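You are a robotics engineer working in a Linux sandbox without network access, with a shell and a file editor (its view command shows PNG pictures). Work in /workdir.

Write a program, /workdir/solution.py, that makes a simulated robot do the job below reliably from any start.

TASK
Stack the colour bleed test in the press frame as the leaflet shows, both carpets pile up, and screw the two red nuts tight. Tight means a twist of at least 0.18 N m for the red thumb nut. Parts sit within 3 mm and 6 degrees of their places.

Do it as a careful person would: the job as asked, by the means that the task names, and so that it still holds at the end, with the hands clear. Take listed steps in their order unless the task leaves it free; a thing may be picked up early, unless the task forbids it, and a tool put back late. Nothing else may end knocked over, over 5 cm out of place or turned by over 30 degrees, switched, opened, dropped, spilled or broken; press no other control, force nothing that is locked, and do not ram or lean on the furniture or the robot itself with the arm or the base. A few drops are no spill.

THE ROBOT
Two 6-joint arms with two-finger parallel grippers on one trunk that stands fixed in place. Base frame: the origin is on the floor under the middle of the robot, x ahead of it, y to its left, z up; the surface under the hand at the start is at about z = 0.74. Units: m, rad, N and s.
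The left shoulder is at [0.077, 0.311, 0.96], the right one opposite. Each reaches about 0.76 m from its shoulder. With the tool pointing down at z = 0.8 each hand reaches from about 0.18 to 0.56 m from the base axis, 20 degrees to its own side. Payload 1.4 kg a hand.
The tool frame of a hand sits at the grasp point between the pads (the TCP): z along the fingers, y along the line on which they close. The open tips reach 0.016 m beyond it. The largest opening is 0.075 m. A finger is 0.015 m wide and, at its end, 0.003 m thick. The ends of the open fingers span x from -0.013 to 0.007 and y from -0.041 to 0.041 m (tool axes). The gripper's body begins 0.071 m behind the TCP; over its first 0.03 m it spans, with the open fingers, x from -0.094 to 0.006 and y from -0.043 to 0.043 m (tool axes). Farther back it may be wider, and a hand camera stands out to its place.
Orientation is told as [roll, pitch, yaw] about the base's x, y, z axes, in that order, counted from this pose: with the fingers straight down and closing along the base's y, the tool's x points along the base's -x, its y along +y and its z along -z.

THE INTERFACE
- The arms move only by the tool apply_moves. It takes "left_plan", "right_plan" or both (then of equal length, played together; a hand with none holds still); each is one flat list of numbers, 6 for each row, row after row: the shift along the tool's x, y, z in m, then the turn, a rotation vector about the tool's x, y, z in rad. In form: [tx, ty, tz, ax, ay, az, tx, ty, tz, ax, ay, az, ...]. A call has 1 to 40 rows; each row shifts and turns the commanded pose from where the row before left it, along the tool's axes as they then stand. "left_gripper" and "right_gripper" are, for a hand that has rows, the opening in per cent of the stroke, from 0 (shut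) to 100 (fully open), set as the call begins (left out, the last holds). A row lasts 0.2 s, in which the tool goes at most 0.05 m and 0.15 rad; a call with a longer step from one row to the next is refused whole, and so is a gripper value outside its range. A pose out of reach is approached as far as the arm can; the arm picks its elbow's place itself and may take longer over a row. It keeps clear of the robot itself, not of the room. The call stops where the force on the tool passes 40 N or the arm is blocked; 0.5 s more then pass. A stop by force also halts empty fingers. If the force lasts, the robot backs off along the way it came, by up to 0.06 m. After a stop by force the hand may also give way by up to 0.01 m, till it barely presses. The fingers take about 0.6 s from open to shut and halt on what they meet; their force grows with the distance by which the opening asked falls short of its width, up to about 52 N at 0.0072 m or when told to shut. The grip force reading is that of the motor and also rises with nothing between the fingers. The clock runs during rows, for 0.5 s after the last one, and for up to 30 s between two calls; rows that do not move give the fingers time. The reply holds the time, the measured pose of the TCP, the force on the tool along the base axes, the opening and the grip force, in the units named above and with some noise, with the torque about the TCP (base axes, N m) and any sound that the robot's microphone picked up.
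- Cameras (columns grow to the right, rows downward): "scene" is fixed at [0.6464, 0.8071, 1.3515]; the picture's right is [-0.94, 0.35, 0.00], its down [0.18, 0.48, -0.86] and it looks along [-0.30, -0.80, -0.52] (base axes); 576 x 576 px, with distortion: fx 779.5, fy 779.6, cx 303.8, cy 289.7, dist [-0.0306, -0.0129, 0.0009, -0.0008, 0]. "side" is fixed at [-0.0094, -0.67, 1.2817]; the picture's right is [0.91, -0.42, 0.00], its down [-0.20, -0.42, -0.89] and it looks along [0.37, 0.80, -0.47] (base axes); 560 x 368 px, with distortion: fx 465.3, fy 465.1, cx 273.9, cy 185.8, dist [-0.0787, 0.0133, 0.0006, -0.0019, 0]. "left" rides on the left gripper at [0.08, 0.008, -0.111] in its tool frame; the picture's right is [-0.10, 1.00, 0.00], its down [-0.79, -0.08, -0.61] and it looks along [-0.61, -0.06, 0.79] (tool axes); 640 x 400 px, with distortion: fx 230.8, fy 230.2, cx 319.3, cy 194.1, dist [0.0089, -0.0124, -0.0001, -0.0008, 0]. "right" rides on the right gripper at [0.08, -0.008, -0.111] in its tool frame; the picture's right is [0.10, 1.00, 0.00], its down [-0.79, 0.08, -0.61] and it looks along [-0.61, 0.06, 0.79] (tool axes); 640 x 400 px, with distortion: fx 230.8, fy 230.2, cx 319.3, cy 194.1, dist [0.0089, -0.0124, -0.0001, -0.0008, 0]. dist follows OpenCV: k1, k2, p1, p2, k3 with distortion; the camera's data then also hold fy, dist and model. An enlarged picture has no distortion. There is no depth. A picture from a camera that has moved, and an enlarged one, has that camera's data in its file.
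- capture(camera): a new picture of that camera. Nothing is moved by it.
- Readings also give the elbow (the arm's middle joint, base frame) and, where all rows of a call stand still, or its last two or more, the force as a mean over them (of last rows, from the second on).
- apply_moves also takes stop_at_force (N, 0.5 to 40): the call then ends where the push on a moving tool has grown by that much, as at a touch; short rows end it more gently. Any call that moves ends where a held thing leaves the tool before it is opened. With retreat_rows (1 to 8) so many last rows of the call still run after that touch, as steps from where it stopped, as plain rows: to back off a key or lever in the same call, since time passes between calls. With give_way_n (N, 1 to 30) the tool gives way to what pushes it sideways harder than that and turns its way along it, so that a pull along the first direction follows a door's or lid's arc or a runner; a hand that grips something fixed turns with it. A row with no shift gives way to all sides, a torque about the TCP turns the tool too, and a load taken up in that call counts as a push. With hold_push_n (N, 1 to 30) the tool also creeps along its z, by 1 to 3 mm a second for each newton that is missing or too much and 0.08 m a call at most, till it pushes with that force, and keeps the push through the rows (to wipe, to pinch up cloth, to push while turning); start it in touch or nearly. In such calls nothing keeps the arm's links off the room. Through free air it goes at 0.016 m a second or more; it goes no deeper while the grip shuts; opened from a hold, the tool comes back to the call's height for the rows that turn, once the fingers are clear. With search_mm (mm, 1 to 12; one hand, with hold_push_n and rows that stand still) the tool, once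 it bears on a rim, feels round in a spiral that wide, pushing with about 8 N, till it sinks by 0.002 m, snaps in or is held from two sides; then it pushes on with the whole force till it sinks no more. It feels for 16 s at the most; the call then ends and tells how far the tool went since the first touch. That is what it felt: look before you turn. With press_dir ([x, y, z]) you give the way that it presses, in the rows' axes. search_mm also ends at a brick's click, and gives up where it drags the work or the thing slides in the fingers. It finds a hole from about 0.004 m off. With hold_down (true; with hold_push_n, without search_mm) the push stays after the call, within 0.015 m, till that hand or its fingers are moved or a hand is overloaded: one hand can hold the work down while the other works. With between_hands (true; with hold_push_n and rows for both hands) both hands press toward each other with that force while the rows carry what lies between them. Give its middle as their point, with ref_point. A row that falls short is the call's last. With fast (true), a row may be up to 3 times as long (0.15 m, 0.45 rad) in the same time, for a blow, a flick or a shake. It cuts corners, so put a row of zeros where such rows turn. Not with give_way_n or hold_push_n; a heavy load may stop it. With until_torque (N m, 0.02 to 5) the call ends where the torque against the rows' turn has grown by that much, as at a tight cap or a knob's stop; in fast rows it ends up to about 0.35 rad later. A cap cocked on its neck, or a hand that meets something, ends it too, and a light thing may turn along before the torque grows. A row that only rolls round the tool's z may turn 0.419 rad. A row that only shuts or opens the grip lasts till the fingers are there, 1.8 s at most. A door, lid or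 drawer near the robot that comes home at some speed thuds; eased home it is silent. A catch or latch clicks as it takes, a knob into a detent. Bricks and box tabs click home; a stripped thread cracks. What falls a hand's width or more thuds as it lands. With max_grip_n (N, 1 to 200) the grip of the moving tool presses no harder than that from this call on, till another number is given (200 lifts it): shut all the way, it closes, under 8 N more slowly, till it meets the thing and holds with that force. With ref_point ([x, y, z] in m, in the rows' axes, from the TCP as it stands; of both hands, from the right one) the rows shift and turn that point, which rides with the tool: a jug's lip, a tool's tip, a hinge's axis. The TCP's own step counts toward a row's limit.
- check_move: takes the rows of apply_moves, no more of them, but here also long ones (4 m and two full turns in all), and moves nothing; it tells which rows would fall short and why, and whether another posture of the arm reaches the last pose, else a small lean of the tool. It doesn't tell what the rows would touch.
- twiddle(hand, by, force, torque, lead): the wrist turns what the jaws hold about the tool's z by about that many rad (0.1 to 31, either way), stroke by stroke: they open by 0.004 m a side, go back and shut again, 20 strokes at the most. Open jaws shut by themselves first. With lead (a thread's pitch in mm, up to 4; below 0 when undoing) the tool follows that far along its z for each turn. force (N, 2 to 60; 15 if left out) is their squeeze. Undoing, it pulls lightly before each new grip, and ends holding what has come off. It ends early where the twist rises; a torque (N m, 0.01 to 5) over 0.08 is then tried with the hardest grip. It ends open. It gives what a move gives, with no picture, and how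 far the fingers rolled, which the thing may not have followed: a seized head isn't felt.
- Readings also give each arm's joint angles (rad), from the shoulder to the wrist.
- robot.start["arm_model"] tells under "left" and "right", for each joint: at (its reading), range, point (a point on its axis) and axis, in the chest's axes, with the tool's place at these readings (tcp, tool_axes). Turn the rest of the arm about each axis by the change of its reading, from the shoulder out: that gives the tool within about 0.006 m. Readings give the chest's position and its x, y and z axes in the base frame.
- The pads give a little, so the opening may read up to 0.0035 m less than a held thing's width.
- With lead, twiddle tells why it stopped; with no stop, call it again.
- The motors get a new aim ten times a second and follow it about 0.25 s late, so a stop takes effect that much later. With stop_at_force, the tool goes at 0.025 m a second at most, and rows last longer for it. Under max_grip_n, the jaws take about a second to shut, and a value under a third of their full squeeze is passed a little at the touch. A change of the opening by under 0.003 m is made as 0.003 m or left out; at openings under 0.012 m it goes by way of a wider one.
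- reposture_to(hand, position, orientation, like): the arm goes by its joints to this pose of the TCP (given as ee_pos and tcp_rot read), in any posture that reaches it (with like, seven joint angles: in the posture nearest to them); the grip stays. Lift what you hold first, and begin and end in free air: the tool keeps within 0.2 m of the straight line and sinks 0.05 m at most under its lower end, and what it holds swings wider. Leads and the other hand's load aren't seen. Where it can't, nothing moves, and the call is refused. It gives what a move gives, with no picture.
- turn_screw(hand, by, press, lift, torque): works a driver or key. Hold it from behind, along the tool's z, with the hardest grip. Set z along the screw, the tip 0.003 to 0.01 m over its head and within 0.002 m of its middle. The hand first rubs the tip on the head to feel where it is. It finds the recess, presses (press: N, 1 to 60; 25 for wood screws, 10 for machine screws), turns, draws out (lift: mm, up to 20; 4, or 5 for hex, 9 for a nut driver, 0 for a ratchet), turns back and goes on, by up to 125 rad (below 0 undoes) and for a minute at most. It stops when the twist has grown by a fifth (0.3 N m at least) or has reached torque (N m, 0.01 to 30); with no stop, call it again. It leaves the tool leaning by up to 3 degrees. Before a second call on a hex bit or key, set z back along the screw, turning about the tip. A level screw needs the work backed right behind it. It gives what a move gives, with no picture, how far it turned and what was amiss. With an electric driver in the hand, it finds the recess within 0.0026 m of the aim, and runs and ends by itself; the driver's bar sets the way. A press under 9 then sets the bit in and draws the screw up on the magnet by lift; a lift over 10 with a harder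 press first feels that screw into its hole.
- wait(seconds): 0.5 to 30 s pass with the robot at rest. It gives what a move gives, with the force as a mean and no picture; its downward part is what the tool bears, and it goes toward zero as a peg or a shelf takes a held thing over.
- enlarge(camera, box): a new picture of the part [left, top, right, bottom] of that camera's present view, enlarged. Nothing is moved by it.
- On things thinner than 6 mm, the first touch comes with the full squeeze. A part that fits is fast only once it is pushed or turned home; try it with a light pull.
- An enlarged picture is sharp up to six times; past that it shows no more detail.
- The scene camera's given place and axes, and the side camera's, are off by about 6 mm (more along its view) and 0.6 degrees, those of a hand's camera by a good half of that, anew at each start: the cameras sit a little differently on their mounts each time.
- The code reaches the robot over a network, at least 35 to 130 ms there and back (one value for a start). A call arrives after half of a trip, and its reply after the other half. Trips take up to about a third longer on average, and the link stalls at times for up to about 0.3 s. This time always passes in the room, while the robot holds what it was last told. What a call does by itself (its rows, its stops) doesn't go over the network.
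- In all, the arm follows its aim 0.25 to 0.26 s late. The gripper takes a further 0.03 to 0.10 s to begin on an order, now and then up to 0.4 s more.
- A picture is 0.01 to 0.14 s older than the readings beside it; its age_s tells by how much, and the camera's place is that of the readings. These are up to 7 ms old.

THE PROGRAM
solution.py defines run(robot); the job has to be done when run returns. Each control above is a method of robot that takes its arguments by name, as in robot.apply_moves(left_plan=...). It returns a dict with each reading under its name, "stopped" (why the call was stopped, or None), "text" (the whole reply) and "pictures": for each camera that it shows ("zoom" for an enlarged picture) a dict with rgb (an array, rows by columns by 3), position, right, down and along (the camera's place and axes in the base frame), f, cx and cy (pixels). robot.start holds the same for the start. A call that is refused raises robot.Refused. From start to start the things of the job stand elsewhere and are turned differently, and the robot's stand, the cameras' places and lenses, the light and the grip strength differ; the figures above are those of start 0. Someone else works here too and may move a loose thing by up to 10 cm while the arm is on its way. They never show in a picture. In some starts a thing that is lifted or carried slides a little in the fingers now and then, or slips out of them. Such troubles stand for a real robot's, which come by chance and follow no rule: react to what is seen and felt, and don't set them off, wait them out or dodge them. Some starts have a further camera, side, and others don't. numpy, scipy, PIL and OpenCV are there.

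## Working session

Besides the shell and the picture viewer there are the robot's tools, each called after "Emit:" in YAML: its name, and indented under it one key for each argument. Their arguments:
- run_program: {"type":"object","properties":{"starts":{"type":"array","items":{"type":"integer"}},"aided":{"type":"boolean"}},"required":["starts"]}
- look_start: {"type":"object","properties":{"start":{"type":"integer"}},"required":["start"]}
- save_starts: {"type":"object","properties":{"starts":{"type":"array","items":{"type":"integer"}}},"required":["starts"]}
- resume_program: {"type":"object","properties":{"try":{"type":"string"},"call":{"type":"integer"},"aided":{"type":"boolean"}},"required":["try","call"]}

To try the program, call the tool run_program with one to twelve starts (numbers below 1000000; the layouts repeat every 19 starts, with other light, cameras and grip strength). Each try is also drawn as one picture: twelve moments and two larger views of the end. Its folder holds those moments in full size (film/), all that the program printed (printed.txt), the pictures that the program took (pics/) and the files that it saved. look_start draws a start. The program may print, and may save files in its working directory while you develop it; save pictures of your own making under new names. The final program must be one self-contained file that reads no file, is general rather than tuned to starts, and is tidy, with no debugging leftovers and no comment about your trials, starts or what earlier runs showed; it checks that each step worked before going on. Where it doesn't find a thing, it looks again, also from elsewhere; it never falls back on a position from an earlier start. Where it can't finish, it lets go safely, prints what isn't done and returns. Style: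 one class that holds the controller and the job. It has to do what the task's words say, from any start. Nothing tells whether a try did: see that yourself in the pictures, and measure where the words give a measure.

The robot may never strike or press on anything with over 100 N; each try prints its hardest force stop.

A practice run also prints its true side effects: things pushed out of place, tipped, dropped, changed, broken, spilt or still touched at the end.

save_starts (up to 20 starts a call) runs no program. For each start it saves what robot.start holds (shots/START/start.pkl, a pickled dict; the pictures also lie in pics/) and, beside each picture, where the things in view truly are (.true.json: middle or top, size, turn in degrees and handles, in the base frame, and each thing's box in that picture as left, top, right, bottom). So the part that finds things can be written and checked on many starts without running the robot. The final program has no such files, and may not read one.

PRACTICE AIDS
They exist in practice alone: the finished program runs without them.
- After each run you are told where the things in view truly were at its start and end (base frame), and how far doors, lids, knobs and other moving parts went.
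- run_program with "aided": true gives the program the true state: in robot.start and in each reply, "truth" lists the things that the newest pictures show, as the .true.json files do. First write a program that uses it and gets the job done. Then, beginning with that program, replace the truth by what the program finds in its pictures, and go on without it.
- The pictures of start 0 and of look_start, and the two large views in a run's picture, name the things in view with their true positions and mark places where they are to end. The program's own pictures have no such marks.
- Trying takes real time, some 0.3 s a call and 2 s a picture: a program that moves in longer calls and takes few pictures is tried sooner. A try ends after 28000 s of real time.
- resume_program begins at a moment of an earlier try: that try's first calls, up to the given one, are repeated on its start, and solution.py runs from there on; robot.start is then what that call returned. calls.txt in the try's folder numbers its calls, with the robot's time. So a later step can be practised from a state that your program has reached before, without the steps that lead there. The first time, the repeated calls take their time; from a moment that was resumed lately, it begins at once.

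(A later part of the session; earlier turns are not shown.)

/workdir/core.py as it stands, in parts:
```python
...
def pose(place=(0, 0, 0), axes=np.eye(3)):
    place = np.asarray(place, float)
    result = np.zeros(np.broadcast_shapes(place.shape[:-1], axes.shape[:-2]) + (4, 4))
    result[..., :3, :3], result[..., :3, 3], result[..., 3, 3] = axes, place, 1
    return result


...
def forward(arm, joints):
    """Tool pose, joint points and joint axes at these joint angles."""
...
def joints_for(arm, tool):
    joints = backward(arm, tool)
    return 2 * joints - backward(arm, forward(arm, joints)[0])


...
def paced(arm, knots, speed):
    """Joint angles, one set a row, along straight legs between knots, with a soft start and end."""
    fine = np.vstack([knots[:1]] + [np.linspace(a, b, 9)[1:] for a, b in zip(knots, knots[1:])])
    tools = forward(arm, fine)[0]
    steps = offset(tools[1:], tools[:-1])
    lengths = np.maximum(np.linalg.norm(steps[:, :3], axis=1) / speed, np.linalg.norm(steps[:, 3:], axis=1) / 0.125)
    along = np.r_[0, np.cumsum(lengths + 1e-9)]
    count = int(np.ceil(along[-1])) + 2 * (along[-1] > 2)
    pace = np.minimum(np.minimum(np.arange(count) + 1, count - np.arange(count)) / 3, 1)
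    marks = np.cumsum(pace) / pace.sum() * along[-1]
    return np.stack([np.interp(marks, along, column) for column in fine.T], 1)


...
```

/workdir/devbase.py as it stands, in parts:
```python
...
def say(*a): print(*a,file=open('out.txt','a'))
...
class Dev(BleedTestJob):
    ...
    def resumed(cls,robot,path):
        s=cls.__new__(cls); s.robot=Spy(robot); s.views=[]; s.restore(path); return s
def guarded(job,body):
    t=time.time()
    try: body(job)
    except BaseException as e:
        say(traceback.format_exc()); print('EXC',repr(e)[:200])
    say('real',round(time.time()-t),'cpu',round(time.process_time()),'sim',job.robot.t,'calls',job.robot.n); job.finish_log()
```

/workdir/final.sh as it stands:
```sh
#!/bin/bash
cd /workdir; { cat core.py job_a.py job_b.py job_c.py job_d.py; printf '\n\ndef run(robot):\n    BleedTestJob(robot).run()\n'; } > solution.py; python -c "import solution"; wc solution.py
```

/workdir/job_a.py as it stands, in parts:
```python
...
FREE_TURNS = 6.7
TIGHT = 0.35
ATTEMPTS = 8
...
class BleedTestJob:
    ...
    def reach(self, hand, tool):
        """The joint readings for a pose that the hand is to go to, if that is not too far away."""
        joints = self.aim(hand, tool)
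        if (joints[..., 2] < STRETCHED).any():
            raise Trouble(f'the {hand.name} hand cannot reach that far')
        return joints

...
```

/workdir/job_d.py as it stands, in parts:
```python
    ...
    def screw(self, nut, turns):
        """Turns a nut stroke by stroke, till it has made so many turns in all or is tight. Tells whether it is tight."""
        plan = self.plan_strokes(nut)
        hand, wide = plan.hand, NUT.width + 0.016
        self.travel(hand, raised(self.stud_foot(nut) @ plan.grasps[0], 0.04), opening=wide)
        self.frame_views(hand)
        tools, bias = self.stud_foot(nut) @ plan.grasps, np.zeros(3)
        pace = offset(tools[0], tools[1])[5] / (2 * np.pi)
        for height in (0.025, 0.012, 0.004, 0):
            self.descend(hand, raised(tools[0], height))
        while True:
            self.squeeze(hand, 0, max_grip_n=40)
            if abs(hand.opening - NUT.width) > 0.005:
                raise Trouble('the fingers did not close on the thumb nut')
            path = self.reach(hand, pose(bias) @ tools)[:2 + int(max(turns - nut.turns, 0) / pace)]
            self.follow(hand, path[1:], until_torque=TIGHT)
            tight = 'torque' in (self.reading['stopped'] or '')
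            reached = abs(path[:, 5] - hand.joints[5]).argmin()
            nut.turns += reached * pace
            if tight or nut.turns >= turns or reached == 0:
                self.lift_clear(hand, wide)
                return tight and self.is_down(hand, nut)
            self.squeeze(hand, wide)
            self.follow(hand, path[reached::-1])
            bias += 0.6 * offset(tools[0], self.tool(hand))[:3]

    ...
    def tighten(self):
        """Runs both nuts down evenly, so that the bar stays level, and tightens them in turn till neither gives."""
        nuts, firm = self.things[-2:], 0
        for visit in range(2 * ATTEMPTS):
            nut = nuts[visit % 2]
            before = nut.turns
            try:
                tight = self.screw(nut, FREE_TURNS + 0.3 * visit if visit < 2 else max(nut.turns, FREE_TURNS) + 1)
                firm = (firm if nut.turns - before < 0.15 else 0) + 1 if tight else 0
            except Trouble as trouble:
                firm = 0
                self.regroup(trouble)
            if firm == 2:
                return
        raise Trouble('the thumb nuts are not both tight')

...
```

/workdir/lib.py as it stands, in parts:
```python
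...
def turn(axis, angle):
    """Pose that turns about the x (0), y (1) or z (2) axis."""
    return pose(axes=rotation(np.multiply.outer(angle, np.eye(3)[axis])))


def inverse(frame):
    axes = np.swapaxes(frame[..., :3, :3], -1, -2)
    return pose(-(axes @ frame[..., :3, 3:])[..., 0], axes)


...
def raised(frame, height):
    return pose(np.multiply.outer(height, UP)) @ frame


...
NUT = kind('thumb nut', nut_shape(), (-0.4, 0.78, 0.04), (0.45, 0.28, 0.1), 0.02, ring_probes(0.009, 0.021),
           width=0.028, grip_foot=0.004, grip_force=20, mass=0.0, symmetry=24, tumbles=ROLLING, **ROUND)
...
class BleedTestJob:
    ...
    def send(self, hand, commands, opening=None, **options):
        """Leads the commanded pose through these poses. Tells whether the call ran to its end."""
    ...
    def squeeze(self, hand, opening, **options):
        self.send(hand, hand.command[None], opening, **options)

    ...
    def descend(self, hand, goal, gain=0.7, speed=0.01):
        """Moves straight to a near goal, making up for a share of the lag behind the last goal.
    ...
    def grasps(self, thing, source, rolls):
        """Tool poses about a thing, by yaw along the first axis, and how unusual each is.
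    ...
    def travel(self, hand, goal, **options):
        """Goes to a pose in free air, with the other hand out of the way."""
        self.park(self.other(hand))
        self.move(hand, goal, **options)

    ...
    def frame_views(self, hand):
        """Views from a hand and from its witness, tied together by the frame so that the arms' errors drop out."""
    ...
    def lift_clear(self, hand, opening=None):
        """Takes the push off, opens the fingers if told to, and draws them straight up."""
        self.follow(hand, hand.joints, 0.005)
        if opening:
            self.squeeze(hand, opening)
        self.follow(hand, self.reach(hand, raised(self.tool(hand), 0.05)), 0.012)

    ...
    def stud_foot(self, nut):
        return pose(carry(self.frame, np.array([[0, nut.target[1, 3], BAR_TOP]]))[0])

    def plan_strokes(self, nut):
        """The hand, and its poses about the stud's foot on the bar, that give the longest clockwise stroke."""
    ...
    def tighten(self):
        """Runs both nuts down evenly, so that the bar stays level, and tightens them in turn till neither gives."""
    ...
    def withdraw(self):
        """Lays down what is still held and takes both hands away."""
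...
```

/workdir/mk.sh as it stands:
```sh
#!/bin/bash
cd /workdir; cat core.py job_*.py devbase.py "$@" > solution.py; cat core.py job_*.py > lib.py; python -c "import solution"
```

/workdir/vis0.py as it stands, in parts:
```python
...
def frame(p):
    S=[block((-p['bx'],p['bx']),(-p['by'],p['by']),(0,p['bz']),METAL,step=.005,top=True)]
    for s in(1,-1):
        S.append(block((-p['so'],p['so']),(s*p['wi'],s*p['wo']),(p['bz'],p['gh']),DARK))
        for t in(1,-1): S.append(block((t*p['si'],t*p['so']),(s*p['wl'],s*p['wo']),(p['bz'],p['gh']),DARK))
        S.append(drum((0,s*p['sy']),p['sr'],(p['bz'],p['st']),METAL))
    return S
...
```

```bash
cd /workdir; grep -E "DONE 8|SCREW" runs/042_start2106/out.txt | cut -c1-100; cat > meas2.py <<'E'
def nut_yaw(j,nut):
    c=(j.frame@nut.target)[:2,3]; T=[t for t in j.robot.truth if t['name']=='red thumb nut']
    return min(T,key=lambda t:np.linalg.norm(np.array(t['centre'][:2])-c))['yaw']
def ramp(j,hand,nut,step,steps,rows=4):
    out=[]; y0=nut_yaw(j,nut); foot=j.stud_foot(nut)
    for k in range(steps):
        c=hand.command; goal=foot@turn(2,-np.radians(step))@inverse(foot)@c
        j.send(hand,np.array([goal]*rows)); r=j.reading
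        moved=(y0-nut_yaw(j,nut)+180)%360-180; out.append('%.2f/%g'%(r[hand.name+'_moment'][2],moved))
    say('RAMP',step,hand.name,' '.join(out),[(t['centre'],t['yaw']) for t in j.robot.truth if t['name']=='press frame'])
def body(j):
    j.tighten()
    for nut in j.things[-2:]:
        plan=j.plan_strokes(nut); hand=plan.hand; wide=NUT.width+.016; g=plan.grasps[2]
        j.travel(hand,raised(j.stud_foot(nut)@g,.04),opening=wide); j.frame_views(hand); tool=j.stud_foot(nut)@g
        for h in (.025,.012,.004,0): j.descend(hand,raised(tool,h))
        j.squeeze(hand,0,max_grip_n=200)
        ramp(j,hand,nut,2,4); ramp(j,hand,nut,0,5,10); ramp(j,hand,nut,4,26); ramp(j,hand,nut,0,3,10)
        j.lift_clear(hand,wide)
    j.withdraw()
def run(robot): guarded(Dev.resumed(robot,'/workdir/runs/042_start2106/p8.pkl'),body)
E
./mk.sh meas2.py
```

```text
DONE 8 call 503
  SCREW 568 right False 6.71 [-0.11, 0.11, 0.03]
  SCREW 636 right False 7.01 [0.1, -0.33, 0.14]
  SCREW 650 right True 7.03 [-0.25, -0.1, 0.05]
  SCREW 664 right True 7.03 [-0.18, 0.24, -0.11]
```

Emit:
resume_program:
  try: "042_start2106"
  call: 503
  aided: true

```text
start 2106: the program ran to its end; ended at 1366 s after 260 calls; force stops 0; side effects: none; picture: runs/043_start2106/film.png
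truly, at the start (base frame, m): red carpet specimen middle [0.277, 0.106, 0.757], turned -94.0 degrees; white felt pad middle [0.352, 0.098, 0.755], turned -93.0 degrees; amber divider plate middle [0.445, -0.27, 0.755], turned -96.0 degrees; blue carpet specimen middle [0.37, -0.265, 0.757], turned -92.0 degrees; white felt pad middle [0.426, 0.089, 0.755], turned -98.0 degrees; pressure bar middle [0.204, -0.228, 0.754], turned -88.0 degrees; press load middle [0.315, -0.359, 0.771], turned 178.0 degrees; red thumb nut middle [0.296, -0.189, 0.75], turned 162.0 degrees; red thumb nut middle [0.378, -0.364, 0.75], turned -176.0 degrees; specimen rest middle [0.408, -0.267, 0.746], turned -94.0 degrees; press frame middle [0.385, -0.075, 0.783], turned -90.0 degrees; specimen rest middle [0.352, 0.098, 0.746], turned -96.0 degrees; leaflet middle [0.676, -0.031, 0.873], turned -87.0 degrees; blue tube plug middle [0.306, 0.353, 0.747], turned 1.0 degrees; blue tube plug middle [0.226, 0.353, 0.747], turned 1.0 degrees
truly, at the end (base frame, m): red carpet specimen middle [0.381, -0.074, 0.76], turned -93.0 degrees; white felt pad middle [0.381, -0.074, 0.768], turned -93.0 degrees; amber divider plate middle [0.381, -0.074, 0.773], turned -92.0 degrees; blue carpet specimen middle [0.381, -0.074, 0.781], turned -92.0 degrees; white felt pad middle [0.382, -0.074, 0.789], turned -92.0 degrees; pressure bar middle [0.382, -0.074, 0.805], turned -92.0 degrees; press load middle [0.382, -0.074, 0.832], turned 178.0 degrees; red thumb nut middle [0.385, -0.003, 0.811], turned 118.0 degrees; red thumb nut middle [0.378, -0.147, 0.811], turned 91.0 degrees; blue tube plug middle [0.226, 0.353, 0.747], turned 1.0 degrees; blue tube plug middle [0.306, 0.353, 0.747],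 turned 1.0 degrees; green tube plug middle [0.266, 0.533, 0.747], turned 1.0 degrees; green tube plug middle [0.186, 0.533, 0.747], turned 1.0 degrees; yellow tube plug middle [0.346, 0.533, 0.747], turned 1.0 degrees; specimen rest middle [0.408, -0.267, 0.746], turned -94.0 degrees; specimen rest middle [0.352, 0.098, 0.746], turned -96.0 degrees
```

```bash
cd /workdir; ./final.sh >/dev/null; grep -E "RAMP|SCREW|!!" runs/043_start2106/out.txt | cut -c1-330
```

```text
  SCREW 568 right False 6.71 [0.0, 0.02, 0.03]
  SCREW 636 right False 7.01 [0.1, -0.4, 0.15]
  !! 645 apply_moves ['stopped in row 18 (right hand): the torque grew by the amount asked; the commanded pose is now the measured one']
  SCREW 650 right True 7.01 [-0.12, -0.12, -0.09]
  !! 659 apply_moves ['stopped in row 4 (right hand): the torque grew by the amount asked; the commanded pose is now the measured one']
  SCREW 664 right True 7.04 [-0.13, 0.34, -0.03]
RAMP 2 right 0.18/2 0.15/4 0.16/6 0.16/9 [([0.385, -0.075, 0.783], -90.0)]
RAMP 0 right 0.12/0 0.19/0 0.13/0 0.13/1 0.15/1 [([0.385, -0.075, 0.783], -90.0)]
RAMP 4 right 0.16/4 0.23/7 0.18/12 0.16/16 0.24/20 0.22/25 0.24/29 0.26/33 0.22/37 0.33/41 0.84/41 0.89/41 0.89/41 0.58/41 0.41/41 0.34/41 0.18/41 0.06/41 0.03/41 0.34/41 0.57/41 0.79/41 0.84/41 0.67/41 0.49/41 0.04/41 [([0.385, -0.075, 0.783], -90.0)]
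RAMP 0 right 0.05/0 0.02/0 0.06/0 [([0.385, -0.075, 0.783], -90.0)]
RAMP 2 right 0.15/0 0.22/2 0.17/5 0.22/7 [([0.385, -0.075, 0.783], -90.0)]
RAMP 0 right 0.16/0 0.17/0 0.13/0 0.19/0 0.16/0 [([0.385, -0.075, 0.783], -90.0)]
RAMP 4 right 0.16/4 0.23/8 0.28/12 0.29/16 0.23/20 0.30/24 0.33/28 0.28/33 0.34/37 0.52/41 0.37/45 0.38/49 0.33/54 0.36/57 0.32/62 0.23/66 0.19/70 0.25/73 0.38/77 0.27/82 0.16/87 0.27/90 0.52/92 0.78/92 0.68/92 0.56/92 [([0.381, -0.075, 0.783], -93.0)]
RAMP 0 right 0.59/0 0.57/0 0.55/0 [([0.381, -0.075, 0.783], -93.0)]
```

```bash
cd /workdir
grep -h -A12 "PART 6" runs/03[2-4]_*/out.txt | grep "squeeze" | awk '{print int($4)}' | sort -n | uniq -c | tr '\n' ' '; echo
python - <<'E'
def sub(f,a,b):
    s=open(f).read(); assert s.count(a)==1,(f,a); open(f,'w').write(s.replace(a,b))
sub('core.py','''    lengths = np.maximum(np.linalg.norm(steps[:, :3], axis=1) / speed, np.linalg.norm(steps[:, 3:], axis=1) / 0.125)
''','''    shifts, turns = np.linalg.norm(steps.reshape(-1, 2, 3), axis=2).T
    lengths = np.maximum(shifts / speed, turns / min(0.125, 25 * speed))
''')
sub('job_a.py','TIGHT = 0.35','TIGHT = 0.5')
sub('job_d.py','''        """Turns a nut stroke by stroke, till it has made so many turns in all or is tight. Tells whether it is tight."""
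''','''        """Turns a nut stroke by stroke, till it has made so many turns in all or is tight. Tells whether it is tight.

        Past its free run the strokes are short and slow, so that the twist felt is the nut's own and is hardly overshot.
        """
''')
sub('job_d.py','''            self.squeeze(hand, 0, max_grip_n=40)
''','''            self.squeeze(hand, 0, max_grip_n=50)
''')
sub('job_d.py','''            path = self.reach(hand, pose(bias) @ tools)[:2 + int(max(turns - nut.turns, 0) / pace)]
            self.follow(hand, path[1:], until_torque=TIGHT)
''','''            stroke, speed = (min(turns - nut.turns, 0.5), 0.03) if nut.turns < FREE_TURNS else (0.12, 0.001)
            path = self.reach(hand, pose(bias) @ tools)[:2 + int(stroke / pace)]
            self.follow(hand, path[1:], speed, until_torque=TIGHT)
''')
sub('job_d.py','''                tight = self.screw(nut, FREE_TURNS + 0.3 * visit if visit < 2 else max(nut.turns, FREE_TURNS) + 1)
                firm = (firm if nut.turns - before < 0.15 else 0) + 1 if tight else 0
''','''                tight = self.screw(nut, FREE_TURNS if visit < 2 else max(nut.turns, FREE_TURNS) + 1)
                firm = firm + 1 if tight and nut.turns - before < 0.05 else 0
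''')
E
sed -n '/def screw/,/def is_down/p' job_d.py
cat > meas3.py <<'E'
def nut_yaw(j,nut):
    c=(j.frame@nut.target)[:2,3]; T=[t for t in j.robot.truth if t['name']=='red thumb nut']
    return min(T,key=lambda t:np.linalg.norm(np.array(t['centre'][:2])-c))['yaw']
class Meas(Dev):
    def follow(s,hand,path,*a,**k):
        y=[nut_yaw(s,n) for n in s.things[-2:]] if 'until_torque' in k and a[0]<.01 else None; n0=s.robot.n
        r=super().follow(hand,path,*a,**k)
        if y: say('    STROKE',s.robot.n,s.robot.n-n0,[(p-nut_yaw(s,n)+180)%360-180 for p,n in zip(y,s.things[-2:])],s.reading[hand.name+'_moment'][2],(s.reading['stopped'] or '')[:18])
        return r
def measure(j):
    for nut in j.things[-2:]:
        plan=j.plan_strokes(nut); hand=plan.hand; wide=NUT.width+.016; k=len(plan.grasps)//3
        j.travel(hand,raised(j.stud_foot(nut)@plan.grasps[k],.04),opening=wide); j.frame_views(hand); foot=j.stud_foot(nut)
        for h in (.025,.012,.004,0): j.descend(hand,raised(foot@plan.grasps[k],h))
        j.squeeze(hand,0,max_grip_n=200); y0=nut_yaw(j,nut); out=[]; c0=joints_for(hand.arm,hand.command); q0=j.reach(hand,foot@plan.grasps[k])
        for step in range(1,9):
            q=c0+j.reach(hand,foot@turn(2,-np.radians(1.2*step))@plan.grasps[k])-q0
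            j.send(hand,np.array([forward(hand.arm,q)[0]]*4)); m=j.reading[hand.name+'_moment'][2]
            out.append('%.2f/%g'%(m,(y0-nut_yaw(j,nut)+180)%360-180))
            if m>.6: break
        say('RAMP',hand.name,' '.join(out)); j.lift_clear(hand,wide)
    j.withdraw()
E
cat > res3.py <<'E'
def body(j): j.tighten(); measure(j)
def run(robot): guarded(Meas.resumed(robot,'/workdir/runs/042_start2106/p8.pkl'),body)
E
cat > full3.py <<'E'
def body(j): Dev.run(j); measure(j)
def run(robot): guarded(Meas(robot),body)
E
./mk.sh meas3.py res3.py
```

```text
      2 0       2 49       5 50       6 51       4 52       2 53       5 56       3 57       2 58       4 59       2 60 
    def screw(self, nut, turns):
        """Turns a nut stroke by stroke, till it has made so many turns in all or is tight. Tells whether it is tight.

        Past its free run the strokes are short and slow, so that the twist felt is the nut's own and is hardly overshot.
        """
        plan = self.plan_strokes(nut)
        hand, wide = plan.hand, NUT.width + 0.016
        self.travel(hand, raised(self.stud_foot(nut) @ plan.grasps[0], 0.04), opening=wide)
        self.frame_views(hand)
        tools, bias = self.stud_foot(nut) @ plan.grasps, np.zeros(3)
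        pace = offset(tools[0], tools[1])[5] / (2 * np.pi)
        for height in (0.025, 0.012, 0.004, 0):
            self.descend(hand, raised(tools[0], height))
        while True:
            self.squeeze(hand, 0, max_grip_n=50)
            if abs(hand.opening - NUT.width) > 0.005:
                raise Trouble('the fingers did not close on the thumb nut')
            stroke, speed = (min(turns - nut.turns, 0.5), 0.03) if nut.turns < FREE_TURNS else (0.12, 0.001)
            path = self.reach(hand, pose(bias) @ tools)[:2 + int(stroke / pace)]
            self.follow(hand, path[1:], speed, until_torque=TIGHT)
            tight = 'torque' in (self.reading['stopped'] or '')
            reached = abs(path[:, 5] - hand.joints[5]).argmin()
            nut.turns += reached * pace
            if tight or nut.turns >= turns or reached == 0:
                self.lift_clear(hand, wide)
                return tight and self.is_down(hand, nut)
            self.squeeze(hand, wide)
            self.follow(hand, path[reached::-1])
            bias += 0.6 * offset(tools[0], self.tool(hand))[:3]

    def is_down(self, hand, nut):
```

Emit:
resume_program:
  try: "042_start2106"
  call: 503
  aided: true

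```text
start 2106: the program ran to its end; ended at 1579 s after 367 calls; force stops 0; side effects: none; picture: runs/044_start2106/film.png
truly, at the start (base frame, m): red carpet specimen middle [0.277, 0.106, 0.757], turned -94.0 degrees; white felt pad middle [0.352, 0.098, 0.755], turned -93.0 degrees; amber divider plate middle [0.445, -0.27, 0.755], turned -96.0 degrees; blue carpet specimen middle [0.37, -0.265, 0.757], turned -92.0 degrees; white felt pad middle [0.426, 0.089, 0.755], turned -98.0 degrees; pressure bar middle [0.204, -0.228, 0.754], turned -88.0 degrees; press load middle [0.315, -0.359, 0.771], turned 178.0 degrees; red thumb nut middle [0.296, -0.189, 0.75], turned 162.0 degrees; red thumb nut middle [0.378, -0.364, 0.75], turned -176.0 degrees; specimen rest middle [0.408, -0.267, 0.746], turned -94.0 degrees; press frame middle [0.385, -0.075, 0.783], turned -90.0 degrees; specimen rest middle [0.352, 0.098, 0.746], turned -96.0 degrees; leaflet middle [0.676, -0.031, 0.873], turned -87.0 degrees; blue tube plug middle [0.306, 0.353, 0.747], turned 1.0 degrees; blue tube plug middle [0.226, 0.353, 0.747], turned 1.0 degrees
truly, at the end (base frame, m): red carpet specimen middle [0.384, -0.075, 0.76], turned -90.0 degrees; white felt pad middle [0.384, -0.075, 0.768], turned -90.0 degrees; amber divider plate middle [0.384, -0.075, 0.773], turned -90.0 degrees; blue carpet specimen middle [0.384, -0.075, 0.781], turned -90.0 degrees; white felt pad middle [0.384, -0.075, 0.789], turned -90.0 degrees; pressure bar middle [0.384, -0.075, 0.805], turned -90.0 degrees; press load middle [0.383, -0.074, 0.832], turned 180.0 degrees; red thumb nut middle [0.385, -0.003, 0.811], turned 110.0 degrees; red thumb nut middle [0.385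, -0.147, 0.811], turned 151.0 degrees; press frame middle [0.385, -0.075, 0.783], turned -90.0 degrees; specimen rest middle [0.408, -0.267, 0.746], turned -94.0 degrees; blue tube plug middle [0.226, 0.353, 0.747], turned 1.0 degrees; blue tube plug middle [0.306, 0.353, 0.747], turned 1.0 degrees; green tube plug middle [0.266, 0.533, 0.747], turned 1.0 degrees; green tube plug middle [0.186, 0.533, 0.747], turned 1.0 degrees; specimen rest middle [0.352, 0.098, 0.746], turned -96.0 degrees
EXC Trouble('the thumb nuts are not both tight')
```

```bash
cd /workdir; grep -E "RAMP|SCREW|STROKE|REGROUP|Trace|real|sound|heard" runs/044_start2106/out.txt | cut -c1-200
```

```text
  SCREW 569 right False 6.71 [-0.09, -0.03, 0.06]
  SCREW 633 right False 6.71 [-0.21, -0.38, 0.09]
    STROKE 642 1 [44.0, 0.0] 0.07 
    STROKE 646 1 [43.0, 0.0] 0.07 
    STROKE 650 1 [43.0, 0.0] 0.24 
    STROKE 654 1 [27.0, 0.0] 0.05 
    STROKE 658 1 [14.0, 0.0] 0.02 stopped in row 17 
  SCREW 663 right True 7.25 [-0.21, 0.24, 0.02]
    STROKE 672 1 [0.0, 43.0] 0.15 
    STROKE 676 1 [0.0, 43.0] 0.16 
    STROKE 680 1 [0.0, 41.0] 0.26 
    STROKE 684 1 [0.0, 24.0] 0.29 
    STROKE 688 1 [0.0, 3.0] 0.04 stopped in row 7 (
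  SCREW 693 right True 7.22 [0.02, 0.12, 0.04]
    STROKE 702 1 [0.0, 0.0] -0.06 stopped in row 17 
  SCREW 707 right True 7.31 [-0.07, 0.08, -0.06]
    STROKE 716 1 [0.0, 1.0] 0.04 stopped in row 5 (
  SCREW 721 right True 7.22 [-0.18, 0.36, 0.04]
    STROKE 730 1 [1.0, 0.0] -0.01 stopped in row 18 
  SCREW 735 right True 7.36 [0.02, -0.01, -0.01]
    STROKE 744 1 [0.0, 2.0] 0.0 stopped in row 6 (
  SCREW 750 right True 7.24 [-0.04, 0.05, 0.0]
    STROKE 760 1 [0.0, 0.0] -0.01 stopped in row 19 
  SCREW 765 right True 7.42 [0.0, -0.12, -0.01]
    STROKE 775 1 [0.0, 1.0] -0.01 stopped in row 7 (
  SCREW 780 right True 7.25 [-0.04, 0.1, -0.01]
    STROKE 790 1 [1.0, 0.0] 0.0 stopped in row 18 
  SCREW 796 right True 7.47 [0.33, 0.0, 0.0]
    STROKE 806 1 [0.0, 0.0] 0.02 stopped in row 7 (
  SCREW 811 right True 7.26 [-0.28, 0.22, 0.02]
    STROKE 820 1 [0.0, 0.0] -0.06 stopped in row 19 
  SCREW 827 right True 7.53 [0.0, -0.01, -0.06]
    STROKE 836 1 [0.0, 0.0] -0.02 stopped in row 7 (
  SCREW 841 right True 7.28 [0.01, -0.06, -0.02]
    STROKE 850 1 [1.0, 0.0] -0.04 stopped in row 20 
  SCREW 855 right True 7.58 [-0.14, 0.07, -0.04]
    STROKE 864 1 [0.0, 1.0] -0.02 stopped in row 7 (
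  SCREW 870 right True 7.29 [0.08, -0.39, -0.02]
Traceback (most recent call last):
real 877 cpu 89 sim 1579.4 calls 870
```

```bash
cd /workdir; python - <<'E'
def sub(f,a,b):
    s=open(f).read(); assert s.count(a)==1,(f,a); open(f,'w').write(s.replace(a,b))
sub('job_d.py','(min(turns - nut.turns, 0.5), 0.03)','(FREE_TURNS - nut.turns, 0.03)')
sub('job_d.py','nut.turns - before < 0.05 else 0','nut.turns - before < 0.14 else 0')
E
./mk.sh meas3.py full3.py
```

```text
(no output)
```

Emit:
run_program:
  starts: [2110,2111,2112,2114,2117,2119,2121,2124]
  aided: true

```text
start 2110: the program ran to its end; ended at 1510 s after 814 calls; force stops 0; side effects: none; picture: runs/045_start2110/film.png
truly, at the start (base frame, m): red carpet specimen middle [0.426, 0.209, 0.757], turned -83.0 degrees; white felt pad middle [0.501, 0.216, 0.755], turned -82.0 degrees; amber divider plate middle [0.578, -0.184, 0.755], turned -89.0 degrees; blue carpet specimen middle [0.503, -0.188, 0.757], turned -85.0 degrees; white felt pad middle [0.576, 0.223, 0.755], turned -87.0 degrees; pressure bar middle [0.31, 0.036, 0.754], turned -77.0 degrees; press load middle [0.557, -0.33, 0.771], turned -49.0 degrees; red thumb nut middle [0.333, -0.285, 0.75], turned -125.0 degrees; red thumb nut middle [0.38, -0.185, 0.75], turned -163.0 degrees; blue tube plug middle [0.326, 0.403, 0.747], turned 1.0 degrees; blue tube plug middle [0.406, 0.403, 0.747], turned 1.0 degrees; green tube plug middle [0.286, 0.583, 0.747], turned 1.0 degrees; green tube plug middle [0.366, 0.583, 0.747], turned 1.0 degrees; specimen rest middle [0.54, -0.186, 0.746], turned -87.0 degrees; press frame middle [0.485, -0.025, 0.783], turned -90.0 degrees; yellow tube plug middle [0.446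, 0.583, 0.747], turned 1.0 degrees
truly, at the end (base frame, m): red carpet specimen middle [0.484, -0.025, 0.76], turned -90.0 degrees; white felt pad middle [0.484, -0.025, 0.768], turned -90.0 degrees; amber divider plate middle [0.485, -0.025, 0.773], turned -89.0 degrees; blue carpet specimen middle [0.485, -0.025, 0.781], turned -90.0 degrees; white felt pad middle [0.484, -0.025, 0.789], turned -90.0 degrees; pressure bar middle [0.484, -0.024, 0.805], turned -90.0 degrees; press load middle [0.484, -0.023, 0.832], turned -48.0 degrees; red thumb nut middle [0.485, -0.097, 0.811], turned -169.0 degrees; red thumb nut middle [0.485, 0.047, 0.811], turned 145.0 degrees; blue tube plug middle [0.326, 0.403, 0.747], turned 1.0 degrees; blue tube plug middle [0.406, 0.403, 0.747], turned 1.0 degrees; green tube plug middle [0.286, 0.583, 0.747], turned 1.0 degrees; green tube plug middle [0.366, 0.583, 0.747], turned 1.0 degrees; yellow tube plug middle [0.446, 0.583, 0.747], turned 1.0 degrees; specimen rest middle [0.501, 0.216, 0.746], turned -85.0 degrees; red carpet strip middle [0.175, -0.762, 0.788], turned -180.0 degrees
The test is stacked and both thumb nuts are tight.

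start 2111: the program ran to its end; ended at 1499 s after 792 calls; force stops 0; side effects: none; picture: runs/045_start2111/film.png
truly, at the start (base frame, m): red carpet specimen middle [0.46, 0.141, 0.757], turned -93.0 degrees; white felt pad middle [0.534, 0.134, 0.755], turned -92.0 degrees; amber divider plate middle [0.556, -0.298, 0.755], turned -70.0 degrees; blue carpet specimen middle [0.487, -0.326, 0.757], turned -66.0 degrees; white felt pad middle [0.609, 0.128, 0.755], turned -97.0 degrees; pressure bar middle [0.331, -0.094, 0.754], turned -65.0 degrees; press load middle [0.587, -0.043, 0.771], turned 83.0 degrees; red thumb nut middle [0.364, -0.301, 0.75], turned 0.0 degrees; red thumb nut middle [0.402, -0.225, 0.75], turned 11.0 degrees; specimen rest middle [0.534, 0.134, 0.746], turned -95.0 degrees; blue tube plug middle [0.326, 0.353, 0.747], turned 1.0 degrees; press frame middle [0.485, -0.075, 0.783], turned -90.0 degrees; blue tube plug middle [0.406, 0.353, 0.747], turned 1.0 degrees; specimen rest middle [0.521, -0.312, 0.746], turned -68.0 degrees
truly, at the end (base frame, m): red carpet specimen middle [0.485, -0.075, 0.76], turned -90.0 degrees; white felt pad middle [0.485, -0.076, 0.789], turned -90.0 degrees; amber divider plate middle [0.484, -0.075, 0.773], turned -90.0 degrees; blue carpet specimen middle [0.485, -0.075, 0.781], turned 90.0 degrees; white felt pad middle [0.485, -0.075, 0.768], turned -90.0 degrees; pressure bar middle [0.484, -0.074, 0.805], turned -90.0 degrees; press load middle [0.484, -0.074, 0.832], turned 83.0 degrees; red thumb nut middle [0.485, -0.147, 0.811], turned -38.0 degrees; red thumb nut middle [0.485, -0.003, 0.811], turned -50.0 degrees; blue tube plug middle [0.326,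 0.353, 0.747], turned 1.0 degrees; green tube plug middle [0.286, 0.533, 0.747], turned 1.0 degrees; blue tube plug middle [0.406, 0.353, 0.747], turned 1.0 degrees; green tube plug middle [0.366, 0.533, 0.747], turned 1.0 degrees; yellow tube plug middle [0.446, 0.533, 0.747], turned 1.0 degrees; specimen rest middle [0.521, -0.312, 0.746], turned -68.0 degrees
The test is stacked and both thumb nuts are tight.

start 2112: the program ran to its end; ended at 1579 s after 820 calls; force stops 0; side effects: none; picture: runs/045_start2112/film.png
truly, at the start (base frame, m): red carpet specimen middle [0.34, 0.174, 0.757], turned -99.0 degrees; white felt pad middle [0.413, 0.159, 0.755], turned -98.0 degrees; amber divider plate middle [0.489, -0.254, 0.755], turned -81.0 degrees; blue carpet specimen middle [0.416, -0.269, 0.757], turned -77.0 degrees; white felt pad middle [0.487, 0.144, 0.755], turned -103.0 degrees; pressure bar middle [0.529, -0.067, 0.754], turned 95.0 degrees; press load middle [0.247, -0.112, 0.771], turned -123.0 degrees; red thumb nut middle [0.342, -0.028, 0.75], turned -81.0 degrees; red thumb nut middle [0.354, -0.081, 0.75], turned -140.0 degrees; specimen rest middle [0.413, 0.159, 0.746], turned -101.0 degrees; press frame middle [0.435, -0.075, 0.783], turned -90.0 degrees; specimen rest middle [0.453, -0.262, 0.746], turned -79.0 degrees; blue tube plug middle [0.356, 0.353, 0.747], turned 1.0 degrees; blue tube plug middle [0.276, 0.353, 0.747], turned 1.0 degrees; leaflet middle [0.686, -0.093, 0.873], turned -92.0 degrees
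truly, at the end (base frame, m): red carpet specimen middle [0.435, -0.075, 0.76], turned -90.0 degrees; white felt pad middle [0.435, -0.075, 0.789], turned -90.0 degrees; amber divider plate middle [0.436, -0.074, 0.773], turned -90.0 degrees; blue carpet specimen middle [0.434, -0.075, 0.781], turned -90.0 degrees; white felt pad middle [0.435, -0.075, 0.768], turned -90.0 degrees; pressure bar middle [0.434, -0.074, 0.805], turned 90.0 degrees; press load middle [0.435, -0.075, 0.832], turned -125.0 degrees; red thumb nut middle [0.435, -0.003, 0.811], turned -151.0 degrees; red thumb nut middle [0.435, -0.147, 0.811], turned 173.0 degrees; blue tube plug middle [0.276, 0.353, 0.747], turned 1.0 degrees; blue tube plug middle [0.356, 0.353, 0.747], turned 1.0 degrees; green tube plug middle [0.236, 0.533, 0.747], turned 1.0 degrees; green tube plug middle [0.316, 0.533, 0.747], turned 1.0 degrees; yellow tube plug middle [0.396, 0.533, 0.747], turned 1.0 degrees; specimen rest middle [0.453, -0.262, 0.746], turned -79.0 degrees; specimen rest middle [0.413, 0.159, 0.746], turned -101.0 degrees
The test is stacked and both thumb nuts are tight.

start 2114: the program ran to its end; ended at 1458 s after 791 calls; force stops 0; side effects: none; picture: runs/045_start2114/film.png
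truly, at the start (base frame, m): red carpet specimen middle [0.236, 0.162, 0.757], turned -96.0 degrees; white felt pad middle [0.31, 0.152, 0.755], turned -95.0 degrees; amber divider plate middle [0.481, -0.234, 0.755], turned -85.0 degrees; blue carpet specimen middle [0.406, -0.243, 0.757], turned -81.0 degrees; white felt pad middle [0.384, 0.141, 0.755], turned -100.0 degrees; pressure bar middle [0.236, -0.072, 0.754], turned -127.0 degrees; press load middle [0.3, -0.294, 0.771], turned 138.0 degrees; red thumb nut middle [0.482, 0.014, 0.75], turned -19.0 degrees; red thumb nut middle [0.319, -0.216, 0.75], turned 109.0 degrees; press frame middle [0.385, -0.025, 0.783], turned -90.0 degrees; specimen rest middle [0.31, 0.152, 0.746], turned -98.0 degrees; specimen rest middle [0.443, -0.239, 0.746], turned -83.0 degrees; leaflet middle [0.635, -0.043, 0.873], turned -89.0 degrees; blue tube plug middle [0.306, 0.403, 0.747], turned 1.0 degrees; blue tube plug middle [0.226, 0.403, 0.747], turned 1.0 degrees
truly, at the end (base frame, m): red carpet specimen middle [0.384, -0.026, 0.76], turned -90.0 degrees; white felt pad middle [0.384, -0.026, 0.768], turned -90.0 degrees; amber divider plate middle [0.384, -0.025, 0.773], turned -90.0 degrees; blue carpet specimen middle [0.385, -0.026, 0.781], turned -90.0 degrees; white felt pad middle [0.385, -0.026, 0.789], turned -90.0 degrees; pressure bar middle [0.384, -0.024, 0.805], turned -90.0 degrees; press load middle [0.384, -0.024, 0.832], turned 142.0 degrees; red thumb nut middle [0.385, 0.047, 0.811], turned -35.0 degrees; red thumb nut middle [0.385, -0.097, 0.811], turned 59.0 degrees; blue tube plug middle [0.306, 0.403, 0.747], turned 1.0 degrees; blue tube plug middle [0.226, 0.403, 0.747], turned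 1.0 degrees; green tube plug middle [0.266, 0.583, 0.747], turned 1.0 degrees; yellow tube plug middle [0.346, 0.583, 0.747], turned 1.0 degrees; green tube plug middle [0.186, 0.583, 0.747], turned 1.0 degrees; specimen rest middle [0.31, 0.152, 0.746], turned -98.0 degrees; specimen rest middle [0.443, -0.239, 0.746], turned -83.0 degrees
Mishap: the amber plate slipped out of the fingers.
The test is stacked and both thumb nuts are tight.

start 2117: the program ran to its end; ended at 1491 s after 774 calls; force stops 0; side effects: none; picture: runs/045_start2117/film.png
truly, at the start (base frame, m): red carpet specimen middle [0.401, 0.227, 0.757], turned -100.0 degrees; white felt pad middle [0.474, 0.211, 0.755], turned -99.0 degrees; amber divider plate middle [0.416, -0.197, 0.755], turned -117.0 degrees; blue carpet specimen middle [0.348, -0.166, 0.757], turned -113.0 degrees; white felt pad middle [0.548, 0.195, 0.755], turned -104.0 degrees; pressure bar middle [0.313, 0.096, 0.754], turned 97.0 degrees; press load middle [0.582, 0.083, 0.771], turned -107.0 degrees; red thumb nut middle [0.514, -0.11, 0.75], turned -126.0 degrees; red thumb nut middle [0.608, -0.056, 0.75], turned 27.0 degrees; specimen rest middle [0.382, -0.181, 0.746], turned -115.0 degrees; specimen rest middle [0.474, 0.211, 0.746], turned -102.0 degrees; press frame middle [0.485, 0.025, 0.783], turned -90.0 degrees; blue tube plug middle [0.326, 0.453, 0.747], turned 1.0 degrees; blue tube plug middle [0.406, 0.453, 0.747], turned 1.0 degrees
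truly, at the end (base frame, m): red carpet specimen middle [0.484, 0.025, 0.76], turned -90.0 degrees; white felt pad middle [0.484, 0.025, 0.789], turned -90.0 degrees; amber divider plate middle [0.485, 0.025, 0.773], turned -90.0 degrees; blue carpet specimen middle [0.484, 0.024, 0.781], turned -90.0 degrees; white felt pad middle [0.485, 0.025, 0.768], turned -90.0 degrees; pressure bar middle [0.484, 0.025, 0.805], turned 90.0 degrees; press load middle [0.484, 0.024, 0.832], turned -113.0 degrees; red thumb nut middle [0.485, -0.047, 0.811], turned -156.0 degrees; red thumb nut middle [0.485, 0.097, 0.811], turned -46.0 degrees; blue tube plug middle [0.326, 0.453, 0.747], turned 1.0 degrees; blue tube plug middle [0.406, 0.453, 0.747], turned 1.0 degrees; green tube plug middle [0.286, 0.633, 0.747], turned 1.0 degrees; specimen rest middle [0.382, -0.181, 0.746], turned -115.0 degrees; green tube plug middle [0.366, 0.633, 0.747], turned 1.0 degrees; red carpet strip middle [0.175, -0.712, 0.788], turned -180.0 degrees; specimen rest middle [0.474, 0.211, 0.746], turned -102.0 degrees
Mishap: the press load is not where it was.
The test is stacked and both thumb nuts are tight.

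start 2119: the program ran to its end; ended at 1534 s after 810 calls; force stops 0; side effects: none; picture: runs/045_start2119/film.png
truly, at the start (base frame, m): red carpet specimen middle [0.413, 0.142, 0.757], turned -76.0 degrees; white felt pad middle [0.486, 0.158, 0.755], turned -75.0 degrees; amber divider plate middle [0.488, -0.194, 0.755], turned -93.0 degrees; blue carpet specimen middle [0.413, -0.193, 0.757], turned -89.0 degrees; white felt pad middle [0.559, 0.173, 0.755], turned -80.0 degrees; pressure bar middle [0.25, 0.097, 0.754], turned -86.0 degrees; press load middle [0.276, -0.198, 0.771], turned 44.0 degrees; red thumb nut middle [0.257, -0.03, 0.75], turned -82.0 degrees; red thumb nut middle [0.31, -0.128, 0.75], turned -14.0 degrees; specimen rest middle [0.45, -0.194, 0.746], turned -91.0 degrees; press frame middle [0.435, -0.025, 0.783], turned -90.0 degrees; specimen rest middle [0.486, 0.158, 0.746], turned -78.0 degrees; blue tube plug middle [0.276, 0.403, 0.747], turned 1.0 degrees; blue tube plug middle [0.356, 0.403, 0.747], turned 1.0 degrees
truly, at the end (base frame, m): red carpet specimen middle [0.436, -0.026, 0.76], turned -90.0 degrees; white felt pad middle [0.435, -0.026, 0.789], turned -90.0 degrees; amber divider plate middle [0.434, -0.025, 0.773], turned -90.0 degrees; blue carpet specimen middle [0.434, -0.026, 0.781], turned -90.0 degrees; white felt pad middle [0.434, -0.025, 0.768], turned -90.0 degrees; pressure bar middle [0.434, -0.025, 0.805], turned -90.0 degrees; press load middle [0.434, -0.024, 0.832], turned 43.0 degrees; red thumb nut middle [0.435, 0.047, 0.811], turned -150.0 degrees; red thumb nut middle [0.435, -0.097, 0.811], turned -46.0 degrees; blue tube plug middle [0.276,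 0.403, 0.747], turned 1.0 degrees; blue tube plug middle [0.356, 0.403, 0.747], turned 1.0 degrees; green tube plug middle [0.236, 0.583, 0.747], turned 1.0 degrees; green tube plug middle [0.316, 0.583, 0.747], turned 1.0 degrees; yellow tube plug middle [0.396, 0.583, 0.747], turned 1.0 degrees; specimen rest middle [0.45, -0.194, 0.746], turned -91.0 degrees; specimen rest middle [0.486, 0.158, 0.746], turned -78.0 degrees
The test is stacked and both thumb nuts are tight.

start 2121: the program ran to its end; ended at 1472 s after 772 calls; force stops 0; side effects: none; picture: runs/045_start2121/film.png
truly, at the start (base frame, m): red carpet specimen middle [0.233, 0.156, 0.757], turned -53.0 degrees; white felt pad middle [0.294, 0.199, 0.755], turned -52.0 degrees; amber divider plate middle [0.454, -0.215, 0.755], turned -82.0 degrees; blue carpet specimen middle [0.38, -0.229, 0.757], turned -78.0 degrees; white felt pad middle [0.356, 0.242, 0.755], turned -57.0 degrees; pressure bar middle [0.202, -0.009, 0.754], turned 74.0 degrees; press load middle [0.298, -0.171, 0.771], turned -167.0 degrees; red thumb nut middle [0.301, -0.092, 0.75], turned 73.0 degrees; red thumb nut middle [0.199, -0.273, 0.75], turned 115.0 degrees; specimen rest middle [0.417, -0.222, 0.746], turned -80.0 degrees; press frame middle [0.385, -0.025, 0.783], turned -90.0 degrees; specimen rest middle [0.294, 0.199, 0.746], turned -55.0 degrees; leaflet middle [0.605, -0.02, 0.873], turned -90.0 degrees; blue tube plug middle [0.306, 0.403, 0.747], turned 1.0 degrees; blue tube plug middle [0.226, 0.403, 0.747], turned 1.0 degrees
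truly, at the end (base frame, m): red carpet specimen middle [0.386, -0.024, 0.76], turned -90.0 degrees; white felt pad middle [0.386, -0.026, 0.789], turned -90.0 degrees; amber divider plate middle [0.386, -0.024, 0.773], turned -90.0 degrees; blue carpet specimen middle [0.384, -0.025, 0.781], turned -90.0 degrees; white felt pad middle [0.384, -0.026, 0.768], turned -90.0 degrees; pressure bar middle [0.384, -0.025, 0.805], turned 90.0 degrees; press load middle [0.385, -0.025, 0.832], turned -166.0 degrees; red thumb nut middle [0.385, 0.047, 0.811], turned 31.0 degrees; red thumb nut middle [0.385, -0.097, 0.811], turned 23.0 degrees; blue tube plug middle [0.226, 0.403, 0.747], turned 1.0 degrees; blue tube plug middle [0.306, 0.403, 0.747], turned 1.0 degrees; green tube plug middle [0.266, 0.583, 0.747], turned 1.0 degrees; specimen rest middle [0.294, 0.199, 0.746], turned -55.0 degrees; green tube plug middle [0.186, 0.583, 0.747], turned 1.0 degrees; yellow tube plug middle [0.346, 0.583, 0.747], turned 1.0 degrees; specimen rest middle [0.417, -0.222, 0.746], turned -80.0 degrees
The test is stacked and both thumb nuts are tight.

start 2124: the program ran to its end; ended at 1509 s after 820 calls; force stops 0; side effects: none; picture: runs/045_start2124/film.png
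truly, at the start (base frame, m): red carpet specimen middle [0.429, 0.179, 0.757], turned -87.0 degrees; white felt pad middle [0.504, 0.18, 0.755], turned -86.0 degrees; amber divider plate middle [0.492, -0.239, 0.755], turned -98.0 degrees; blue carpet specimen middle [0.417, -0.231, 0.757], turned -94.0 degrees; white felt pad middle [0.579, 0.18, 0.755], turned -91.0 degrees; pressure bar middle [0.345, 0.091, 0.754], turned -83.0 degrees; press load middle [0.6, -0.32, 0.771], turned 111.0 degrees; red thumb nut middle [0.364, -0.051, 0.75], turned -73.0 degrees; red thumb nut middle [0.43, -0.01, 0.75], turned -85.0 degrees; blue tube plug middle [0.376, 0.403, 0.747], turned 1.0 degrees; green tube plug middle [0.336, 0.583, 0.747], turned 1.0 degrees; blue tube plug middle [0.456, 0.403, 0.747], turned 1.0 degrees; green tube plug middle [0.416, 0.583, 0.747], turned 1.0 degrees; red carpet strip middle [0.225, -0.762, 0.788], turned -180.0 degrees; yellow tube plug middle [0.496, 0.583, 0.747], turned 1.0 degrees; cream carpet strip middle [0.135, -0.762, 0.788], turned -180.0 degrees
truly, at the end (base frame, m): red carpet specimen middle [0.534, -0.024, 0.76], turned -90.0 degrees; white felt pad middle [0.536, -0.026, 0.789], turned -90.0 degrees; amber divider plate middle [0.535, -0.024, 0.773], turned -91.0 degrees; blue carpet specimen middle [0.535, -0.025, 0.781], turned -91.0 degrees; white felt pad middle [0.536, -0.026, 0.768], turned -90.0 degrees; pressure bar middle [0.535, -0.026, 0.805], turned -91.0 degrees; press load middle [0.534, -0.026, 0.832], turned 115.0 degrees; red thumb nut middle [0.535, -0.097, 0.811], turned -104.0 degrees; red thumb nut middle [0.535, 0.047, 0.811], turned -176.0 degrees; blue tube plug middle [0.376,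 0.403, 0.747], turned 1.0 degrees; green tube plug middle [0.336, 0.583, 0.747], turned 1.0 degrees; blue tube plug middle [0.456, 0.403, 0.747], turned 1.0 degrees; green tube plug middle [0.416, 0.583, 0.747], turned 1.0 degrees; specimen rest middle [0.454, -0.235, 0.746], turned -96.0 degrees; yellow tube plug middle [0.496, 0.583, 0.747], turned 1.0 degrees; red carpet strip middle [0.225, -0.762, 0.788], turned -180.0 degrees
The test is stacked and both thumb nuts are tight.
```

```bash
cd /workdir; for r in runs/045_*; do echo "== ${r##*_} $(grep SCREW $r/out.txt | awk '{printf "%s%s:%s ", substr($3,1,1),substr($4,1,1),$5}')"; grep STROKE $r/out.txt | sed -e 's/.*\[\(.*\), \(.*\)\] \([^ ]*\) */\1+\2@\3/' -e 's/\.0//g;s/stopped in row /S/;s/ *(.*//' | tr '\n' ' '; echo; grep -E "RAMP|Traceback|sound|heard" $r/out.txt | cut -c1-120; done
```

```text
== start2110 lF:6.71 rF:6.71 lT:7.19 rT:7.24 lT:7.19 rT:7.26 
44+0@0.17 43+0@0.21 39+0@0.25 26+0@03S33  0+43@0.19 0+44@0.15 0+41@0.3 0+24@0.25 0+11@-01S12  1+0@0.15S5 0+0@-03S14  
RAMP left 0.15/0 0.22/0 0.39/0 0.34/1 0.39/1 0.38/1 0.37/1 0.41/2
RAMP right 0.26/0 0.46/0 0.55/0 0.67/0
== start2111 rF:6.71 rF:6.71 rT:7.22 rT:7.22 rT:7.22 rT:7.24 
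43+0@05 36+0@0.18 42+0@0.24 42+0@0.31 4+0@0.1S7 0+45@0.13 0+43@0.21 0+42@0.34 0+19@0.32 0+6@03S9 0+0@-05S4 0+0@-03S8 
RAMP right 0.20/0 0.33/0 0.45/1 0.57/1 0.63/2
RAMP right 0.16/0 0.29/0 0.28/1 0.38/2 0.41/3 0.39/4 0.38/5 0.47/6
== start2112 lF:6.71 rF:6.71 lT:7.17 rT:7.17 lT:7.32 rT:7.24 lT:7.35 
44+0@05 42+0@07 33+0@04 23+0@-08S26  0+44@0.13 0+44@0.16 0+43@0.21 0+31@0.2S26  24+0@0.19 0+0@0S11  0+1@03S23  1+0@-01S14  
RAMP left 0.16/0 0.25/0 0.42/0 0.50/0 0.39/2 0.52/3 0.49/3 0.57/5
RAMP right 0.05/0 0.07/0 0.02/0 -0.01/0 0.00/-1 -0.03/-1 -0.02/-1 0.10/-1
== start2114 rF:6.71 rF:6.71 rT:7.15 rT:7.19 rT:7.15 rT:7.21 
43+0@05 43+0@0.25 40+0@0.39 14+0@-06S29  0+43@0.13 0+43@0.18 0+41@0.3 0+21@05S33  0+0@07S5 0+8@05S11  
RAMP right 0.10/0 0.20/0 0.29/1 0.28/1 0.26/1 0.26/1 0.21/1 0.23/1
RAMP right 0.14/0 0.27/0 0.32/1 0.39/2 0.46/3 0.43/4 0.42/5 0.34/6
== start2117 lF:6.71 rF:6.71 lT:7.24 rT:7.15 lT:7.26 rT:7.24 
44+0@0.15 43+0@0.17 43+0@0.18 19+0@0.24 9+0@-04S11  0+44@0.15 0+42@0.25 0+38@0.33 0+10@-03S24  0+0@03S10  0+2@04S27  
RAMP left 0.20/0 0.30/0 0.34/1 0.40/2 0.34/4 0.49/4 0.52/6 0.54/6
RAMP right 0.11/0 0.17/0 0.16/0 0.22/0 0.13/0 0.08/0 0.06/0 0.06/0
== start2119 lF:6.71 rF:6.71 lT:7.28 rT:7.15 lT:7.35 rT:7.22 
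45+0@09 44+0@0.15 43+0@0.2 18+0@0.21 25+0@05S23  0+43@0.24 0+42@0.27 0+18@0.31 0+27@0.16S24  0+0@-02S22  0+1@02S23  
RAMP left -0.03/0 0.01/0 -0.07/0 -0.04/0 -0.03/0 0.04/0 0.16/0 0.24/0
RAMP right 0.03/0 -0.01/0 0.02/0 -0.12/0 -0.06/0 -0.03/0 0.20/0 0.24/0
== start2121 rF:6.71 rF:6.71 rT:7.22 rT:7.24 rT:7.28 rT:7.26 
43+0@09 43+0@0.13 42+0@0.3 21+0@0.33 24+0@02S22  0+45@08 0+42@0.11 0+41@0.29 0+22@0.36 0+12@04S14  0+0@-01S20  0+0@-01S12  
RAMP right -0.01/0 -0.06/0 -0.06/0 0.06/0 0.19/0 0.17/0 0.31/0 0.28/1
RAMP right 0.29/0 0.40/0 0.56/0 0.90/0
== start2124 lF:6.71 rF:6.71 lT:7.31 rT:7.06 lT:7.39 rT:7.08 
38+0@0.11 43+0@0.1 43+0@0.43 44+0@0.17 36+4@0.11S29  -1+37@0.34 0+43@0.31 0+37@0.16S31  1+0@-03S24  0+9@0.13S12  
RAMP left 0.21/0 0.30/0 0.43/1 0.56/1 0.60/1 0.61/2
RAMP right 0.09/0 0.26/0 0.42/0 0.52/1 0.49/3 0.38/4 0.50/5 0.46/6
```

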